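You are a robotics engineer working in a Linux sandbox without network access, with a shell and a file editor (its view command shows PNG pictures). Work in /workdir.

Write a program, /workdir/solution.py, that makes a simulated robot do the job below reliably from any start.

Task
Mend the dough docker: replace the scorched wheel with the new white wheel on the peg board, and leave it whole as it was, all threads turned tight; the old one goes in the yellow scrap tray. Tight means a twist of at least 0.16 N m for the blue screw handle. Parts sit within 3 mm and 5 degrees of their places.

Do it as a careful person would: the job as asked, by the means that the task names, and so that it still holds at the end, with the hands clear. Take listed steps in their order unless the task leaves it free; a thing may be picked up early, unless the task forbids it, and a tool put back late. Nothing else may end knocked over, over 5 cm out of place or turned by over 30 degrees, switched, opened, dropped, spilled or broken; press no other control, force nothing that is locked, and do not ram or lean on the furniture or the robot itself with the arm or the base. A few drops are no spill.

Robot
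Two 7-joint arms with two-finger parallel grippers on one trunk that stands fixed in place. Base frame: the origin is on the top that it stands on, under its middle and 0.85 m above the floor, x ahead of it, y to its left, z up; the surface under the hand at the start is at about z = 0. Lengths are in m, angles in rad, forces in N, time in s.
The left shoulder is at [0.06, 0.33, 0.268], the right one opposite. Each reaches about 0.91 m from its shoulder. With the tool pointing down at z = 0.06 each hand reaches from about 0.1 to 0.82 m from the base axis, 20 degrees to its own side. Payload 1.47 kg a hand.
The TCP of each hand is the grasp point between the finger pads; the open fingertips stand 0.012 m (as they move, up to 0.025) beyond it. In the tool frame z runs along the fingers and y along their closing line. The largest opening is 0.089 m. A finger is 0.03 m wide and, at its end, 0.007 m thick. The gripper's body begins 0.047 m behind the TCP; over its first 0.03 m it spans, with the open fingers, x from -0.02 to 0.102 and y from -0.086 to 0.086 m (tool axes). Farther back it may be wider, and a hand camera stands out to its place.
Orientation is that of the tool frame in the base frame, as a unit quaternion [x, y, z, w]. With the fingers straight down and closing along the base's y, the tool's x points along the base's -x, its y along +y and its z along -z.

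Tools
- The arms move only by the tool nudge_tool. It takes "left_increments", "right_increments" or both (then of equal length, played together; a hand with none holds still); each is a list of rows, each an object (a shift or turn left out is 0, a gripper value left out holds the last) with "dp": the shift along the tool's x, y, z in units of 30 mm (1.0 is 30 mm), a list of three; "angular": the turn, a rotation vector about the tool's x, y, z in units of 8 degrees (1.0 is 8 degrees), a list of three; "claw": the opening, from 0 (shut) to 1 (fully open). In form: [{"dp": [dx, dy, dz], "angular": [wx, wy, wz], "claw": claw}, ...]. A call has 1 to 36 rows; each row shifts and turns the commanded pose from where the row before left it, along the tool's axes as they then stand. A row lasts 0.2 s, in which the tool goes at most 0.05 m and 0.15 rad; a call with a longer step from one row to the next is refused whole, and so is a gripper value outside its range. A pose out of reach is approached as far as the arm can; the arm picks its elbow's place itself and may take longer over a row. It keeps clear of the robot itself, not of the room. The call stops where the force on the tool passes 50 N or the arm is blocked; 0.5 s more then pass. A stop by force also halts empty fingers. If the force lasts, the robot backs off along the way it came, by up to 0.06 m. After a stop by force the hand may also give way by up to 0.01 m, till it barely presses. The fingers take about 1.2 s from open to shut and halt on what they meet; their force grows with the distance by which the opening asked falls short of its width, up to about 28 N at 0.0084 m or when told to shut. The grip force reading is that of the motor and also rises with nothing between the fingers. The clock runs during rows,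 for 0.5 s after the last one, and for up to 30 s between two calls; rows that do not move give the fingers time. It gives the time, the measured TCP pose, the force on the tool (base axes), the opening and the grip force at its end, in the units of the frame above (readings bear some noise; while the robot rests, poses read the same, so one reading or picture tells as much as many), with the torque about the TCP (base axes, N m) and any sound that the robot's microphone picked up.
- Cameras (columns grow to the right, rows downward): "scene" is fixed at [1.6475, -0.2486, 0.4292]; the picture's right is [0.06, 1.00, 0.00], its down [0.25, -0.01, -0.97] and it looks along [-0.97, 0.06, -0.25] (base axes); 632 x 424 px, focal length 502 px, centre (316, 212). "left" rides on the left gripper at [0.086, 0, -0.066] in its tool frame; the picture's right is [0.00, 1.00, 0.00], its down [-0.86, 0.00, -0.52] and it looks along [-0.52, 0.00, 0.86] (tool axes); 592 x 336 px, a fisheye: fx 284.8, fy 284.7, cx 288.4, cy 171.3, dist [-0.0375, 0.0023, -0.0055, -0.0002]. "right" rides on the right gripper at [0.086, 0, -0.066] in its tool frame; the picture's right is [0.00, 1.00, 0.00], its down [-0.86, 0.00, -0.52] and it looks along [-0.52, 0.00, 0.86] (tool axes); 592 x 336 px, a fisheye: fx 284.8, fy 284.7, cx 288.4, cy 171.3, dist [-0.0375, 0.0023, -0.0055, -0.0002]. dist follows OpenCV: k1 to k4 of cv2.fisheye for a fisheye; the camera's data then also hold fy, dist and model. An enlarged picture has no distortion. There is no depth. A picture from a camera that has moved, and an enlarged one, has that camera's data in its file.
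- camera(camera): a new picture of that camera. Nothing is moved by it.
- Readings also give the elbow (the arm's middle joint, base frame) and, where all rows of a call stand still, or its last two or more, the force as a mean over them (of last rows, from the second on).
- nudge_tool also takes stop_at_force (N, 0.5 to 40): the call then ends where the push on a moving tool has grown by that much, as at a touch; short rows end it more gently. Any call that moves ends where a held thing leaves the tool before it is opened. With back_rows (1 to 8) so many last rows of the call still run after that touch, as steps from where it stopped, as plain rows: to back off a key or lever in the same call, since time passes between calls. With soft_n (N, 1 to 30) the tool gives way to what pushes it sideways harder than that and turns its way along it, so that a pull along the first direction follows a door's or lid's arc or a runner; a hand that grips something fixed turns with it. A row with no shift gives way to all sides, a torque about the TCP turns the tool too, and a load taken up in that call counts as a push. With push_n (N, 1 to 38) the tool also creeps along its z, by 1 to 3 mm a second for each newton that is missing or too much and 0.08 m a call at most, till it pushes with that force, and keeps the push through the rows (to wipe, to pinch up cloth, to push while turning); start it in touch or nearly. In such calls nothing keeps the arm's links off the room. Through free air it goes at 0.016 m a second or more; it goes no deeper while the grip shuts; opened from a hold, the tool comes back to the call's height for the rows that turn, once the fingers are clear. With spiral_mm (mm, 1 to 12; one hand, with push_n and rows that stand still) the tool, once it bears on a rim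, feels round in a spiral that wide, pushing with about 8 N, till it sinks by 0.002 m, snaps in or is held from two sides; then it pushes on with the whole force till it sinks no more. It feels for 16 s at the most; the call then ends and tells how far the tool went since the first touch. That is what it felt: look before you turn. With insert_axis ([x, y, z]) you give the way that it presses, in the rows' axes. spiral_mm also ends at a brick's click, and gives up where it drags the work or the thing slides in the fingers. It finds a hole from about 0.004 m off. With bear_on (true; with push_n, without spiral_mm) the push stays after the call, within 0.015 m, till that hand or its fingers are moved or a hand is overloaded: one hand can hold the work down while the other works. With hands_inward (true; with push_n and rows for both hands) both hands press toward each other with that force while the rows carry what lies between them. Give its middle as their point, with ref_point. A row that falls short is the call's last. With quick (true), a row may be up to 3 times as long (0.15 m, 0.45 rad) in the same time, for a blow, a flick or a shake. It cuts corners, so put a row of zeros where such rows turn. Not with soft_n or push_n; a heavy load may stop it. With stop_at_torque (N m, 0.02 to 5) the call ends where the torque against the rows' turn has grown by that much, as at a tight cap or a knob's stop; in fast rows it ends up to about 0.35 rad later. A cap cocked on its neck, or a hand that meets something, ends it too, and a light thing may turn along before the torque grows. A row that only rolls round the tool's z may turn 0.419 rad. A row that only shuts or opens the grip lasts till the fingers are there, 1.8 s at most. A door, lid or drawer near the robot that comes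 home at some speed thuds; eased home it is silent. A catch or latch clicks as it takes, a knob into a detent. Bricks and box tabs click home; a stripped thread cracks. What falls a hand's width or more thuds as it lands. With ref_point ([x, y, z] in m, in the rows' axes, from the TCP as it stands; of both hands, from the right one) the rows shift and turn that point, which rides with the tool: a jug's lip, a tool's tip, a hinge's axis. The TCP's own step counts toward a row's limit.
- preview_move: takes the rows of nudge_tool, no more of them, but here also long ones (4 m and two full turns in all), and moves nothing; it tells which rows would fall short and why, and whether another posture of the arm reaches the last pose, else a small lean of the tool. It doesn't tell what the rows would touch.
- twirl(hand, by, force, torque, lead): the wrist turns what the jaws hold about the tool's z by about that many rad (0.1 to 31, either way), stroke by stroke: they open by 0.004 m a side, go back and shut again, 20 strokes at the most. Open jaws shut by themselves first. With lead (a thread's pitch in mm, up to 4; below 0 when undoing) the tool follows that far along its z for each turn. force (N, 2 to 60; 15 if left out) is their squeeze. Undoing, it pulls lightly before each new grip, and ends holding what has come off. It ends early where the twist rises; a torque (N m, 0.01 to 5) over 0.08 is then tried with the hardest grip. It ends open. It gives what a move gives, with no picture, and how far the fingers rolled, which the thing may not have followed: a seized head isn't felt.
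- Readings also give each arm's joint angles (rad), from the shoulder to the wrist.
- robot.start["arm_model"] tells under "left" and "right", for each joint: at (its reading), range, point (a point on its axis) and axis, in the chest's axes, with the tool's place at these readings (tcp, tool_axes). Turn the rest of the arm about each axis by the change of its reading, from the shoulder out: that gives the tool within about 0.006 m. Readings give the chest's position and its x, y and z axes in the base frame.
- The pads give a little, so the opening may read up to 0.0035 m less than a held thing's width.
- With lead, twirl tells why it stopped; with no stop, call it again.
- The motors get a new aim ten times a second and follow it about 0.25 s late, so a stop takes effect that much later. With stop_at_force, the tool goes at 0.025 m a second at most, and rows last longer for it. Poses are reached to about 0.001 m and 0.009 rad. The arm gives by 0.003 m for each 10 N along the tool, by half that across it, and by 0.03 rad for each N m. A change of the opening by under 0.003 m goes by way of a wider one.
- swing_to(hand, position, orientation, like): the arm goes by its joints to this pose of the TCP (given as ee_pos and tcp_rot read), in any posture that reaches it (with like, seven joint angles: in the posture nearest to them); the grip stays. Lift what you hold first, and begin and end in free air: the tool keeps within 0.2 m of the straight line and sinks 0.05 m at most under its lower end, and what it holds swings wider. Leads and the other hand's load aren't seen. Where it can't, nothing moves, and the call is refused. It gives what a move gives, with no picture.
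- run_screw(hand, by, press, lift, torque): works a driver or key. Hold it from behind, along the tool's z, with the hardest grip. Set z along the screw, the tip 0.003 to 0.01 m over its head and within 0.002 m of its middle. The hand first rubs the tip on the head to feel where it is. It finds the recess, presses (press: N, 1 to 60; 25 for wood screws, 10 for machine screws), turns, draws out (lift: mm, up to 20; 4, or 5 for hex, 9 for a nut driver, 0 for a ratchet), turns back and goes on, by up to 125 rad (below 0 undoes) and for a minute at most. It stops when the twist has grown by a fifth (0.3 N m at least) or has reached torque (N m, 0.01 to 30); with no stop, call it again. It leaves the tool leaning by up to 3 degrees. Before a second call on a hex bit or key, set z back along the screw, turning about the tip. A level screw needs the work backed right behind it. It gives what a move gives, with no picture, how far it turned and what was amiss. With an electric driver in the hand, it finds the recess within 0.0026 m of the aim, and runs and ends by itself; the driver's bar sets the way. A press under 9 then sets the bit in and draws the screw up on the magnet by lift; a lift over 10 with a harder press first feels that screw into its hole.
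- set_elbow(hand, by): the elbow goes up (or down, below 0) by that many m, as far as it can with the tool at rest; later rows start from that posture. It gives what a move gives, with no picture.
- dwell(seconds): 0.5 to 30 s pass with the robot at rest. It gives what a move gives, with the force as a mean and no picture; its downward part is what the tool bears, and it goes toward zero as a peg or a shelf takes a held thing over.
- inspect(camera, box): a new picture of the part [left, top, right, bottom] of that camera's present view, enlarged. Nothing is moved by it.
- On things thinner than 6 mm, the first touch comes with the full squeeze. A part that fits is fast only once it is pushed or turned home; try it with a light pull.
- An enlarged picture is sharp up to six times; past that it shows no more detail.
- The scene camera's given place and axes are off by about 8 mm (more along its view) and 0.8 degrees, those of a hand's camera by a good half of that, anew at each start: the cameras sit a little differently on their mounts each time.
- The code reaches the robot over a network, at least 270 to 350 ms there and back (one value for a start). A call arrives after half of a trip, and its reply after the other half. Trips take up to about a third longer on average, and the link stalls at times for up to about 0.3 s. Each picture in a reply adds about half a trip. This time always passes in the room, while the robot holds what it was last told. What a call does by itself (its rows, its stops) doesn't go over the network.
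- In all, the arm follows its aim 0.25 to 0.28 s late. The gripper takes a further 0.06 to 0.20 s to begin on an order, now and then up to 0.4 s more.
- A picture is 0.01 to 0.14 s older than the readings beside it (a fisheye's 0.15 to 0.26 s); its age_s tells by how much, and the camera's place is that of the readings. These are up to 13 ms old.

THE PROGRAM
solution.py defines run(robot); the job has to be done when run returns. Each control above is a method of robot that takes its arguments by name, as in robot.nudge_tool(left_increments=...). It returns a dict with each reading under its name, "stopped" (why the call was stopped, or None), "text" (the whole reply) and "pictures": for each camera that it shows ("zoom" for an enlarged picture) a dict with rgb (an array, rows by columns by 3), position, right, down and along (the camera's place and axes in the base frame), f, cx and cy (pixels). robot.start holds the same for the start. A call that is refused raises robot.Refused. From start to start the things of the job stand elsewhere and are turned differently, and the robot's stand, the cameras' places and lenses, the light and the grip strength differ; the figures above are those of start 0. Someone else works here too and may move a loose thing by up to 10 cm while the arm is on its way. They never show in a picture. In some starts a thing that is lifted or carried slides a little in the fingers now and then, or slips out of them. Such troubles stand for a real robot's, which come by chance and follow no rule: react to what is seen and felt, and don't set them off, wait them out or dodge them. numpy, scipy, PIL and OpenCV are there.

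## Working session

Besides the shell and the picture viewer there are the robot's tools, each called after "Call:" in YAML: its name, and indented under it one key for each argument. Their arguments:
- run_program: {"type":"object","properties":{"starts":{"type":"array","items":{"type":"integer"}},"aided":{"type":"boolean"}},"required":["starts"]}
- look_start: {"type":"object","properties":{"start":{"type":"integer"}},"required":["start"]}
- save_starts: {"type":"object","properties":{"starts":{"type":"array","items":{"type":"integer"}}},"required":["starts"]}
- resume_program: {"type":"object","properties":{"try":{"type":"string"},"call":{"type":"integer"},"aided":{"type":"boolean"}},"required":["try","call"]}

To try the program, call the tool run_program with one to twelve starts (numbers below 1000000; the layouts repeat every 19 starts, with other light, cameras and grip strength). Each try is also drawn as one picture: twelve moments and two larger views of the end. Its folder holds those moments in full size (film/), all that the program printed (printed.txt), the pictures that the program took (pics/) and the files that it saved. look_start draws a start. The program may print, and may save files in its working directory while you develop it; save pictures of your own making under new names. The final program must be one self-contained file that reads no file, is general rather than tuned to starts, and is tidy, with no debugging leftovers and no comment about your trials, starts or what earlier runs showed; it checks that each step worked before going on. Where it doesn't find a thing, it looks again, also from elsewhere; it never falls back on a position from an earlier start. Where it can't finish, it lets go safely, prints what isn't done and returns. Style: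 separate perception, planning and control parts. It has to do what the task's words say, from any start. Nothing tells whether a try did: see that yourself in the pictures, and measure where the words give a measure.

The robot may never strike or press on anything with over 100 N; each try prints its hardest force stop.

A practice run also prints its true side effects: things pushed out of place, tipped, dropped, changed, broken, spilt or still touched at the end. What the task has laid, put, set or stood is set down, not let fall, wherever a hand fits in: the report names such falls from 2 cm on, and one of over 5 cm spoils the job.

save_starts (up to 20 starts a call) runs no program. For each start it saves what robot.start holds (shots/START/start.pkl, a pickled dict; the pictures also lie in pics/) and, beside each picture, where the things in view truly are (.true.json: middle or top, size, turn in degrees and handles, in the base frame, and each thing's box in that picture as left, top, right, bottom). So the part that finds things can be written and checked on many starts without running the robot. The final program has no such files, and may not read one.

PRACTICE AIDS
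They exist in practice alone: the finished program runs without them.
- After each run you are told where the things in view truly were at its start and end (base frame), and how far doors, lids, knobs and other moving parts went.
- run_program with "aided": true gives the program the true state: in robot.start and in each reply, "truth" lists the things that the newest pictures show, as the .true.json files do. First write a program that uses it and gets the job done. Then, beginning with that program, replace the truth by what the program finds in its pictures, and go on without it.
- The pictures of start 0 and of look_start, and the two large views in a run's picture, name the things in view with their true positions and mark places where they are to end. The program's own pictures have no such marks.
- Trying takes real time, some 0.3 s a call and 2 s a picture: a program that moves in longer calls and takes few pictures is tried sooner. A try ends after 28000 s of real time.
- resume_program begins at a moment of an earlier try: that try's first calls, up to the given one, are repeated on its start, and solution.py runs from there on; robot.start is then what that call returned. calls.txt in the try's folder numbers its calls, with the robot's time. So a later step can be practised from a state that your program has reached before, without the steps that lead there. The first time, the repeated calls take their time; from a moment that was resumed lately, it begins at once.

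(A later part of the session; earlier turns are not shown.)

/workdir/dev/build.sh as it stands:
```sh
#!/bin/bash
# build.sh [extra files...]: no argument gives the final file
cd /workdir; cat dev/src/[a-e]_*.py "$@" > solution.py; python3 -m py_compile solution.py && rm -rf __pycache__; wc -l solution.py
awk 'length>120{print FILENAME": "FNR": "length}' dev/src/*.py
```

Call:
run_program:
  starts: [108,109,110,111,112,113,114,115,116,117,118,119]

```text
start 108: the program ran to its end; ended at 772 s after 320 calls; force stops 0; side effects: none; picture: runs/021_start108/film.png
truly, at the start (base frame, m): white wheel middle [0.537, -0.014, 0.105], turned 135.0 degrees; red spacer middle [0.537, -0.014, 0.118], turned 135.0 degrees; white wheel middle [0.537, -0.014, 0.131], turned 135.0 degrees; red spacer middle [0.537, -0.014, 0.144], turned 135.0 degrees; white wheel middle [0.537, -0.014, 0.157], turned 135.0 degrees; red spacer middle [0.537, -0.014, 0.169], turned 135.0 degrees; white wheel middle [0.366, 0.027, 0.027], turned 152.0 degrees; red spacer middle [0.537, -0.014, 0.195], turned 135.0 degrees; white wheel middle [0.537, -0.014, 0.208], turned 135.0 degrees; steel collar middle [0.537, -0.014, 0.221], turned 135.0 degrees; blue screw handle middle [0.537, -0.014, 0.267], turned 135.0 degrees; scorched wheel middle [0.537, -0.014, 0.182], turned 135.0 degrees; docker scrap top [0.672, -0.163, 0.004], turned 135.0 degrees; docker spindle middle [0.537, -0.014, 0.128], turned 135.0 degrees
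truly, at the end (base frame, m): white wheel middle [0.537, -0.014, 0.105], turned 132.0 degrees; red spacer middle [0.537, -0.014, 0.118], turned 132.0 degrees; white wheel middle [0.537, -0.014, 0.131], turned 132.0 degrees; red spacer middle [0.537, -0.014, 0.144], turned 132.0 degrees; white wheel middle [0.537, -0.014, 0.157], turned 132.0 degrees; red spacer middle [0.537, -0.014, 0.169], turned 132.0 degrees; white wheel middle [0.537, -0.013, 0.182], turned 164.0 degrees; red spacer middle [0.537, -0.014, 0.195], turned 141.0 degrees; white wheel middle [0.537, -0.014, 0.208], turned 135.0 degrees; steel collar middle [0.538, -0.014, 0.221], turned 14.0 degrees; blue screw handle middle [0.537, -0.014, 0.267], turned 78.0 degrees; scorched wheel middle [0.665, -0.158, 0.011], turned 119.0 degrees; docker scrap top [0.672, -0.163, 0.004], turned 135.0 degrees
Trying again: the spacer is not where it was.
The docker is mended.

start 109: the program ran to its end; ended at 804 s after 321 calls; force stops 0; side effects: none; picture: runs/021_start109/film.png
truly, at the start (base frame, m): white wheel middle [0.608, 0.057, 0.105], turned 135.0 degrees; red spacer middle [0.608, 0.057, 0.118], turned 135.0 degrees; white wheel middle [0.608, 0.057, 0.131], turned 135.0 degrees; red spacer middle [0.608, 0.057, 0.144], turned 135.0 degrees; white wheel middle [0.608, 0.057, 0.157], turned 135.0 degrees; red spacer middle [0.608, 0.057, 0.169], turned 135.0 degrees; white wheel middle [0.401, 0.076, 0.027], turned 96.0 degrees; red spacer middle [0.608, 0.057, 0.195], turned 135.0 degrees; white wheel middle [0.608, 0.057, 0.208], turned 135.0 degrees; steel collar middle [0.608, 0.057, 0.221], turned 135.0 degrees; blue screw handle middle [0.608, 0.057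, 0.267], turned 135.0 degrees; scorched wheel middle [0.608, 0.057, 0.182], turned 135.0 degrees; docker scrap top [0.742, -0.092, 0.004], turned 135.0 degrees
truly, at the end (base frame, m): white wheel middle [0.608, 0.056, 0.105], turned 133.0 degrees; red spacer middle [0.608, 0.056, 0.118], turned 133.0 degrees; white wheel middle [0.608, 0.056, 0.131], turned 133.0 degrees; red spacer middle [0.608, 0.056, 0.144], turned 133.0 degrees; white wheel middle [0.608, 0.056, 0.157], turned 133.0 degrees; red spacer middle [0.608, 0.056, 0.169], turned 133.0 degrees; white wheel middle [0.608, 0.057, 0.182], turned 103.0 degrees; red spacer middle [0.608, 0.057, 0.195], turned 166.0 degrees; white wheel middle [0.608, 0.057, 0.208], turned 134.0 degrees; steel collar middle [0.608, 0.057, 0.221], turned 132.0 degrees; blue screw handle middle [0.608, 0.057, 0.267], turned 72.0 degrees; scorched wheel middle [0.741, -0.094, 0.011], turned 121.0 degrees; docker scrap top [0.742, -0.092, 0.004], turned 135.0 degrees; syrup jug middle [0.163, -0.445, 0.05], turned -25.0 degrees
Trying again: the collar slipped out of the left hand.
The docker is mended.

start 110: the program ran to its end; ended at 694 s after 290 calls; force stops 0; side effects: none; picture: runs/021_start110/film.png
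truly, at the start (base frame, m): white wheel middle [0.396, -0.014, 0.105], turned 135.0 degrees; white wheel middle [0.396, -0.014, 0.131], turned 135.0 degrees; white wheel middle [0.396, -0.014, 0.157], turned 135.0 degrees; white wheel middle [0.167, 0.083, 0.027], turned 119.0 degrees; red spacer middle [0.396, -0.014, 0.195], turned 135.0 degrees; white wheel middle [0.396, -0.014, 0.208], turned 135.0 degrees; steel collar middle [0.396, -0.014, 0.221], turned 135.0 degrees; blue screw handle middle [0.396, -0.014, 0.267], turned 135.0 degrees; scorched wheel middle [0.396, -0.014, 0.182], turned 135.0 degrees; docker scrap top [0.53, -0.163, 0.004], turned 135.0 degrees
truly, at the end (base frame, m): white wheel middle [0.396, -0.014, 0.105], turned 132.0 degrees; red spacer middle [0.396, -0.014, 0.118], turned 132.0 degrees; white wheel middle [0.396, -0.014, 0.131], turned 132.0 degrees; red spacer middle [0.396, -0.014, 0.144], turned 132.0 degrees; white wheel middle [0.396, -0.014, 0.157], turned 132.0 degrees; red spacer middle [0.396, -0.014, 0.169], turned 132.0 degrees; white wheel middle [0.395, -0.014, 0.182], turned 132.0 degrees; red spacer middle [0.395, -0.014, 0.195], turned 116.0 degrees; white wheel middle [0.396, -0.014, 0.208], turned 132.0 degrees; steel collar middle [0.396, -0.014, 0.221], turned 101.0 degrees; blue screw handle middle [0.396, -0.014, 0.267], turned 76.0 degrees; scorched wheel middle [0.525, -0.164, 0.011], turned 119.0 degrees; docker scrap top [0.529, -0.164, 0.004], turned 135.0 degrees; tapered steel bowl middle [0.396, -0.481, 0.031], turned 135.0 degrees; pastry brush middle [0.198, -0.226, 0.005], turned 147.0 degrees
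The docker is mended.

start 111: the program ran to its end; ended at 718 s after 302 calls; force stops 0; side effects: none; picture: runs/021_start111/film.png
truly, at the start (base frame, m): white wheel middle [0.502, -0.05, 0.105], turned 135.0 degrees; red spacer middle [0.502, -0.05, 0.118], turned 135.0 degrees; white wheel middle [0.502, -0.05, 0.131], turned 135.0 degrees; red spacer middle [0.502, -0.05, 0.144], turned 135.0 degrees; white wheel middle [0.502, -0.05, 0.157], turned 135.0 degrees; red spacer middle [0.502, -0.05, 0.169], turned 135.0 degrees; white wheel middle [0.335, 0.11, 0.027], turned 152.0 degrees; red spacer middle [0.502, -0.05, 0.195], turned 135.0 degrees; white wheel middle [0.502, -0.05, 0.208], turned 135.0 degrees; steel collar middle [0.502, -0.05, 0.221], turned 135.0 degrees; blue screw handle middle [0.502, -0.05, 0.267], turned 135.0 degrees; scorched wheel middle [0.502, -0.05, 0.182], turned 135.0 degrees; docker scrap top [0.636, -0.198, 0.004], turned 135.0 degrees; docker spindle middle [0.502, -0.05, 0.128], turned 135.0 degrees
truly, at the end (base frame, m): white wheel middle [0.502, -0.05, 0.105], turned 132.0 degrees; red spacer middle [0.502, -0.05, 0.118], turned 132.0 degrees; white wheel middle [0.502, -0.05, 0.131], turned 132.0 degrees; red spacer middle [0.502, -0.05, 0.144], turned 132.0 degrees; white wheel middle [0.502, -0.05, 0.157], turned 132.0 degrees; red spacer middle [0.502, -0.05, 0.169], turned 132.0 degrees; white wheel middle [0.503, -0.049, 0.182], turned 132.0 degrees; red spacer middle [0.502, -0.049, 0.195], turned 132.0 degrees; white wheel middle [0.503, -0.049, 0.208], turned 133.0 degrees; steel collar middle [0.503, -0.05, 0.221], turned 132.0 degrees; blue screw handle middle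 [0.502, -0.05, 0.267], turned -47.0 degrees; scorched wheel middle [0.635, -0.199, 0.011], turned 119.0 degrees; docker scrap top [0.636, -0.198, 0.004], turned 135.0 degrees; pastry brush middle [0.304, -0.262, 0.005], turned 147.0 degrees
The docker is mended.

start 112: the program ran to its end; ended at 720 s after 301 calls; force stops 0; side effects: none; picture: runs/021_start112/film.png
truly, at the start (base frame, m): white wheel middle [0.608, 0.057, 0.105], turned 135.0 degrees; white wheel middle [0.608, 0.057, 0.131], turned 135.0 degrees; white wheel middle [0.608, 0.057, 0.157], turned 135.0 degrees; white wheel middle [0.447, 0.042, 0.027], turned 150.0 degrees; white wheel middle [0.608, 0.057, 0.208], turned 135.0 degrees; steel collar middle [0.608, 0.057, 0.221], turned 135.0 degrees; blue screw handle middle [0.608, 0.057, 0.267], turned 135.0 degrees; scorched wheel middle [0.608, 0.057, 0.182], turned 135.0 degrees; docker scrap top [0.742, -0.092, 0.004], turned 135.0 degrees
truly, at the end (base frame, m): white wheel middle [0.608, 0.057, 0.105], turned 132.0 degrees; red spacer middle [0.608, 0.057, 0.118], turned 132.0 degrees; white wheel middle [0.608, 0.057, 0.131], turned 132.0 degrees; red spacer middle [0.608, 0.057, 0.144], turned 132.0 degrees; white wheel middle [0.608, 0.057, 0.157], turned 132.0 degrees; white wheel middle [0.608, 0.056, 0.182], turned 162.0 degrees; red spacer middle [0.608, 0.056, 0.195], turned 132.0 degrees; white wheel middle [0.608, 0.056, 0.208], turned 103.0 degrees; steel collar middle [0.608, 0.057, 0.221], turned 117.0 degrees; blue screw handle middle [0.608, 0.057, 0.267], turned 74.0 degrees; scorched wheel middle [0.741, -0.091, 0.011], turned 123.0 degrees; docker scrap top [0.742, -0.091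, 0.004], turned 135.0 degrees; syrup jug middle [0.163, -0.445, 0.05], turned -25.0 degrees
The docker is mended.

start 113: the program ran to its end; ended at 674 s after 193 calls; force stops 0; side effects: docker spacer4 on the floor; picture: runs/021_start113/film.png
truly, at the start (base frame, m): white wheel middle [0.467, -0.014, 0.105], turned 135.0 degrees; red spacer middle [0.467, -0.014, 0.118], turned 135.0 degrees; white wheel middle [0.467, -0.014, 0.131], turned 135.0 degrees; red spacer middle [0.467, -0.014, 0.144], turned 135.0 degrees; white wheel middle [0.467, -0.014, 0.157], turned 135.0 degrees; red spacer middle [0.467, -0.014, 0.169], turned 135.0 degrees; white wheel middle [0.336, 0.107, 0.027], turned 105.0 degrees; red spacer middle [0.467, -0.014, 0.195], turned 135.0 degrees; white wheel middle [0.467, -0.014, 0.208], turned 135.0 degrees; steel collar middle [0.467, -0.014, 0.221], turned 135.0 degrees; blue screw handle middle [0.467, -0.014, 0.267], turned 135.0 degrees; scorched wheel middle [0.467, -0.014, 0.182], turned 135.0 degrees; docker scrap top [0.601, -0.163, 0.004], turned 135.0 degrees; docker spindle middle [0.467, -0.014, 0.128], turned 135.0 degrees; peg board middle [0.336, 0.107, 0.015], turned 105.0 degrees
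truly, at the end (base frame, m): white wheel middle [0.467, -0.014, 0.105], turned 138.0 degrees; red spacer middle [0.467, -0.014, 0.118], turned 138.0 degrees; white wheel middle [0.467, -0.014, 0.131], turned 138.0 degrees; red spacer middle [0.467, -0.014, 0.144], turned 138.0 degrees; white wheel middle [0.467, -0.014, 0.157], turned 138.0 degrees; red spacer middle [0.467, -0.014, 0.17], turned 138.0 degrees; white wheel middle [0.336, 0.107, 0.027], turned 105.0 degrees; white wheel middle [0.21, 0.052, 0.007], turned 120.0 degrees; steel collar middle [0.391, -0.129, 0.006], turned 93.0 degrees; blue screw handle middle [0.29, -0.049, 0.037], turned -136.0 degrees; scorched wheel middle [0.467, -0.014, 0.183], turned 138.0 degrees; docker scrap top [0.601, -0.163, 0.004], turned 135.0 degrees; pastry brush middle [0.269, -0.226, 0.005], turned 147.0 degrees
Trying again: the spacer slipped out of the left hand.
Stopped: the spacer is nowhere to be seen. Not done: taking off the parts above the scorched wheel; putting the scorched wheel in the tray; putting the new wheel and the other rings on; screwing the handle tight.

start 114: the program ran to its end; ended at 746 s after 311 calls; force stops 0; side effects: none; picture: runs/021_start114/film.png
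truly, at the start (base frame, m): white wheel middle [0.537, -0.014, 0.105], turned 135.0 degrees; red spacer middle [0.537, -0.014, 0.118], turned 135.0 degrees; white wheel middle [0.537, -0.014, 0.131], turned 135.0 degrees; red spacer middle [0.537, -0.014, 0.144], turned 135.0 degrees; white wheel middle [0.537, -0.014, 0.157], turned 135.0 degrees; red spacer middle [0.537, -0.014, 0.169], turned 135.0 degrees; white wheel middle [0.403, 0.084, 0.027], turned 137.0 degrees; red spacer middle [0.537, -0.014, 0.195], turned 135.0 degrees; white wheel middle [0.537, -0.014, 0.208], turned 135.0 degrees; steel collar middle [0.537, -0.014, 0.221], turned 135.0 degrees; blue screw handle middle [0.537, -0.014, 0.267], turned 135.0 degrees; scorched wheel middle [0.537, -0.014, 0.182], turned 135.0 degrees; docker scrap top [0.672, -0.163, 0.004], turned 135.0 degrees; docker spindle middle [0.537, -0.014, 0.128], turned 135.0 degrees; pastry brush middle [0.339, -0.226, 0.005], turned 147.0 degrees
truly, at the end (base frame, m): white wheel middle [0.537, -0.014, 0.105], turned 132.0 degrees; red spacer middle [0.537, -0.014, 0.118], turned 132.0 degrees; white wheel middle [0.537, -0.014, 0.131], turned 132.0 degrees; red spacer middle [0.537, -0.014, 0.144], turned 132.0 degrees; white wheel middle [0.537, -0.014, 0.157], turned 132.0 degrees; red spacer middle [0.537, -0.014, 0.169], turned 132.0 degrees; white wheel middle [0.538, -0.015, 0.182], turned 132.0 degrees; red spacer middle [0.538, -0.014, 0.195], turned 121.0 degrees; white wheel middle [0.537, -0.014, 0.208], turned 133.0 degrees; steel collar middle [0.538, -0.014, 0.221], turned 118.0 degrees; blue screw handle middle [0.537, -0.014, 0.267], turned 77.0 degrees; scorched wheel middle [0.668, -0.164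, 0.011], turned 122.0 degrees; docker scrap top [0.671, -0.164, 0.004], turned 135.0 degrees
The docker is mended.

start 115: the program ran to its end; ended at 709 s after 298 calls; force stops 0; side effects: none; picture: runs/021_start115/film.png
truly, at the start (base frame, m): white wheel middle [0.537, -0.014, 0.105], turned 135.0 degrees; white wheel middle [0.537, -0.014, 0.131], turned 135.0 degrees; white wheel middle [0.537, -0.014, 0.157], turned 135.0 degrees; white wheel middle [0.473, 0.081, 0.027], turned 124.0 degrees; red spacer middle [0.537, -0.014, 0.195], turned 135.0 degrees; white wheel middle [0.537, -0.014, 0.208], turned 135.0 degrees; steel collar middle [0.537, -0.014, 0.221], turned 135.0 degrees; blue screw handle middle [0.537, -0.014, 0.267], turned 135.0 degrees; scorched wheel middle [0.537, -0.014, 0.182], turned 135.0 degrees; docker scrap top [0.672, -0.163, 0.004], turned 135.0 degrees; docker spindle middle [0.537, -0.014, 0.128], turned 135.0 degrees; peg board middle [0.473, 0.081, 0.015], turned 124.0 degrees
truly, at the end (base frame, m): white wheel middle [0.537, -0.014, 0.105], turned 132.0 degrees; red spacer middle [0.537, -0.014, 0.118], turned 132.0 degrees; white wheel middle [0.537, -0.014, 0.131], turned 132.0 degrees; red spacer middle [0.537, -0.014, 0.144], turned 132.0 degrees; white wheel middle [0.537, -0.014, 0.157], turned 132.0 degrees; red spacer middle [0.537, -0.014, 0.169], turned 132.0 degrees; white wheel middle [0.537, -0.015, 0.182], turned 102.0 degrees; red spacer middle [0.538, -0.015, 0.195], turned 116.0 degrees; white wheel middle [0.538, -0.015, 0.208], turned 133.0 degrees; steel collar middle [0.537, -0.015, 0.221], turned 130.0 degrees; blue screw handle middle [0.537, -0.014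, 0.267], turned 73.0 degrees; scorched wheel middle [0.669, -0.16, 0.011], turned 119.0 degrees; docker scrap top [0.672, -0.163, 0.004], turned 135.0 degrees
Trying again: the collar slipped out of the left hand.
The docker is mended.

start 116: the program ran to its end; ended at 809 s after 347 calls; force stops 0; side effects: none; picture: runs/021_start116/film.png
truly, at the start (base frame, m): white wheel middle [0.608, 0.057, 0.105], turned 135.0 degrees; red spacer middle [0.608, 0.057, 0.118], turned 135.0 degrees; white wheel middle [0.608, 0.057, 0.131], turned 135.0 degrees; red spacer middle [0.608, 0.057, 0.144], turned 135.0 degrees; white wheel middle [0.608, 0.057, 0.157], turned 135.0 degrees; red spacer middle [0.608, 0.057, 0.169], turned 135.0 degrees; white wheel middle [0.44, 0.122, 0.027], turned 132.0 degrees; red spacer middle [0.608, 0.057, 0.195], turned 135.0 degrees; white wheel middle [0.608, 0.057, 0.208], turned 135.0 degrees; steel collar middle [0.608, 0.057, 0.221], turned 135.0 degrees; blue screw handle middle [0.608, 0.057, 0.267], turned 135.0 degrees; scorched wheel middle [0.608, 0.057, 0.182], turned 135.0 degrees; docker scrap top [0.742, -0.092, 0.004], turned 135.0 degrees
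truly, at the end (base frame, m): white wheel middle [0.608, 0.057, 0.105], turned 132.0 degrees; red spacer middle [0.608, 0.057, 0.118], turned 132.0 degrees; white wheel middle [0.608, 0.057, 0.131], turned 132.0 degrees; red spacer middle [0.608, 0.057, 0.144], turned 132.0 degrees; white wheel middle [0.608, 0.057, 0.157], turned 132.0 degrees; red spacer middle [0.608, 0.057, 0.169], turned 132.0 degrees; white wheel middle [0.608, 0.056, 0.182], turned 132.0 degrees; red spacer middle [0.608, 0.056, 0.195], turned 132.0 degrees; white wheel middle [0.608, 0.056, 0.208], turned 132.0 degrees; steel collar middle [0.608, 0.056, 0.221], turned 116.0 degrees; blue screw handle middle [0.608, 0.057, 0.267], turned 78.0 degrees; scorched wheel middle [0.741, -0.092, 0.011], turned 121.0 degrees; docker scrap top [0.742, -0.092, 0.004], turned 135.0 degrees; syrup jug middle [0.163, -0.445, 0.05], turned -25.0 degrees
Trying again: the handle has met something on its way down.
The docker is mended.

start 117: the program ran to its end; ended at 765 s after 332 calls; force stops 0; side effects: none; picture: runs/021_start117/film.png
truly, at the start (base frame, m): white wheel middle [0.431, 0.021, 0.105], turned 135.0 degrees; red spacer middle [0.431, 0.021, 0.118], turned 135.0 degrees; white wheel middle [0.431, 0.021, 0.131], turned 135.0 degrees; red spacer middle [0.431, 0.021, 0.144], turned 135.0 degrees; white wheel middle [0.431, 0.021, 0.157], turned 135.0 degrees; red spacer middle [0.431, 0.021, 0.169], turned 135.0 degrees; white wheel middle [0.316, 0.076, 0.027], turned 142.0 degrees; red spacer middle [0.431, 0.021, 0.195], turned 135.0 degrees; white wheel middle [0.431, 0.021, 0.208], turned 135.0 degrees; steel collar middle [0.431, 0.021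, 0.221], turned 135.0 degrees; blue screw handle middle [0.431, 0.021, 0.267], turned 135.0 degrees; scorched wheel middle [0.431, 0.021, 0.182], turned 135.0 degrees; docker scrap top [0.566, -0.127, 0.004], turned 135.0 degrees; docker spindle middle [0.431, 0.021, 0.128], turned 135.0 degrees
truly, at the end (base frame, m): white wheel middle [0.431, 0.021, 0.105], turned 132.0 degrees; red spacer middle [0.431, 0.021, 0.118], turned 132.0 degrees; white wheel middle [0.431, 0.021, 0.131], turned 132.0 degrees; red spacer middle [0.431, 0.021, 0.144], turned 132.0 degrees; white wheel middle [0.431, 0.021, 0.157], turned 132.0 degrees; red spacer middle [0.431, 0.021, 0.169], turned 132.0 degrees; white wheel middle [0.432, 0.021, 0.182], turned 132.0 degrees; red spacer middle [0.432, 0.021, 0.195], turned 134.0 degrees; white wheel middle [0.432, 0.021, 0.208], turned 132.0 degrees; steel collar middle [0.432, 0.021, 0.221], turned 118.0 degrees; blue screw handle middle [0.431, 0.021, 0.267], turned 136.0 degrees; scorched wheel middle [0.563, -0.126, 0.011], turned 119.0 degrees; docker scrap top [0.566, -0.127, 0.004], turned 135.0 degrees; tapered steel bowl middle [0.431, -0.445, 0.031], turned 135.0 degrees
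Trying again: the white wheel is not where it was.
The docker is mended.

start 118: the program ran to its end; ended at 1148 s after 365 calls; force stops 0; side effects: none; picture: runs/021_start118/film.png
truly, at the start (base frame, m): white wheel middle [0.608, 0.057, 0.105], turned 135.0 degrees; red spacer middle [0.608, 0.057, 0.118], turned 135.0 degrees; white wheel middle [0.608, 0.057, 0.131], turned 135.0 degrees; red spacer middle [0.608, 0.057, 0.144], turned 135.0 degrees; white wheel middle [0.608, 0.057, 0.157], turned 135.0 degrees; red spacer middle [0.608, 0.057, 0.169], turned 135.0 degrees; white wheel middle [0.396, 0.099, 0.027], turned 118.0 degrees; red spacer middle [0.608, 0.057, 0.195], turned 135.0 degrees; white wheel middle [0.608, 0.057, 0.208], turned 135.0 degrees; steel collar middle [0.608, 0.057, 0.221], turned 135.0 degrees; blue screw handle middle [0.608, 0.057, 0.267], turned 135.0 degrees; scorched wheel middle [0.608, 0.057, 0.182], turned 135.0 degrees; docker scrap top [0.742, -0.092, 0.004], turned 135.0 degrees; pastry brush middle [0.41, -0.156, 0.005], turned 147.0 degrees
truly, at the end (base frame, m): white wheel middle [0.608, 0.056, 0.105], turned 132.0 degrees; red spacer middle [0.608, 0.056, 0.118], turned 132.0 degrees; white wheel middle [0.608, 0.056, 0.131], turned 132.0 degrees; red spacer middle [0.608, 0.056, 0.144], turned 132.0 degrees; white wheel middle [0.608, 0.056, 0.157], turned 132.0 degrees; red spacer middle [0.608, 0.056, 0.169], turned 132.0 degrees; white wheel middle [0.608, 0.057, 0.182], turned 132.0 degrees; red spacer middle [0.608, 0.057, 0.195], turned -138.0 degrees; white wheel middle [0.608, 0.057, 0.208], turned 132.0 degrees; steel collar middle [0.608, 0.056, 0.221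], turned 168.0 degrees; blue screw handle middle [0.608, 0.057, 0.267], turned -44.0 degrees; scorched wheel middle [0.741, -0.091, 0.011], turned 120.0 degrees; docker scrap top [0.742, -0.092, 0.004], turned 135.0 degrees; syrup jug middle [0.163, -0.445, 0.05], turned -25.0 degrees
Trying again: the collar slipped out of the left hand.
Trying again: the collar is not where it was.
Trying again: the white wheel slipped out of the left hand.
The docker is mended.

start 119: the program ran to its end; ended at 733 s after 315 calls; force stops 0; side effects: none; picture: runs/021_start119/film.png
truly, at the start (base frame, m): white wheel middle [0.431, 0.021, 0.105], turned 135.0 degrees; white wheel middle [0.431, 0.021, 0.131], turned 135.0 degrees; red spacer middle [0.431, 0.021, 0.144], turned 135.0 degrees; white wheel middle [0.431, 0.021, 0.157], turned 135.0 degrees; red spacer middle [0.431, 0.021, 0.169], turned 135.0 degrees; white wheel middle [0.317, 0.128, 0.027], turned 116.0 degrees; red spacer middle [0.431, 0.021, 0.195], turned 135.0 degrees; white wheel middle [0.431, 0.021, 0.208], turned 135.0 degrees; steel collar middle [0.431, 0.021, 0.221], turned 135.0 degrees; blue screw handle middle [0.431, 0.021, 0.267], turned 135.0 degrees; scorched wheel middle [0.431, 0.021, 0.182], turned 135.0 degrees; docker scrap top [0.566, -0.127, 0.004], turned 135.0 degrees; docker spindle middle [0.431, 0.021, 0.128], turned 135.0 degrees
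truly, at the end (base frame, m): white wheel middle [0.431, 0.021, 0.105], turned 132.0 degrees; red spacer middle [0.431, 0.021, 0.118], turned 132.0 degrees; white wheel middle [0.431, 0.021, 0.131], turned 132.0 degrees; red spacer middle [0.431, 0.021, 0.144], turned 132.0 degrees; white wheel middle [0.431, 0.021, 0.157], turned 132.0 degrees; red spacer middle [0.431, 0.021, 0.169], turned 132.0 degrees; white wheel middle [0.432, 0.021, 0.182], turned 102.0 degrees; red spacer middle [0.431, 0.021, 0.195], turned 121.0 degrees; white wheel middle [0.431, 0.021, 0.208], turned 103.0 degrees; steel collar middle [0.431, 0.021, 0.221], turned 124.0 degrees; blue screw handle middle [0.431, 0.021, 0.267], turned 73.0 degrees; scorched wheel middle [0.564, -0.125, 0.011], turned 119.0 degrees; docker scrap top [0.566, -0.127, 0.004], turned 135.0 degrees; tapered steel bowl middle [0.431, -0.445, 0.031], turned 135.0 degrees
The docker is mended.
```

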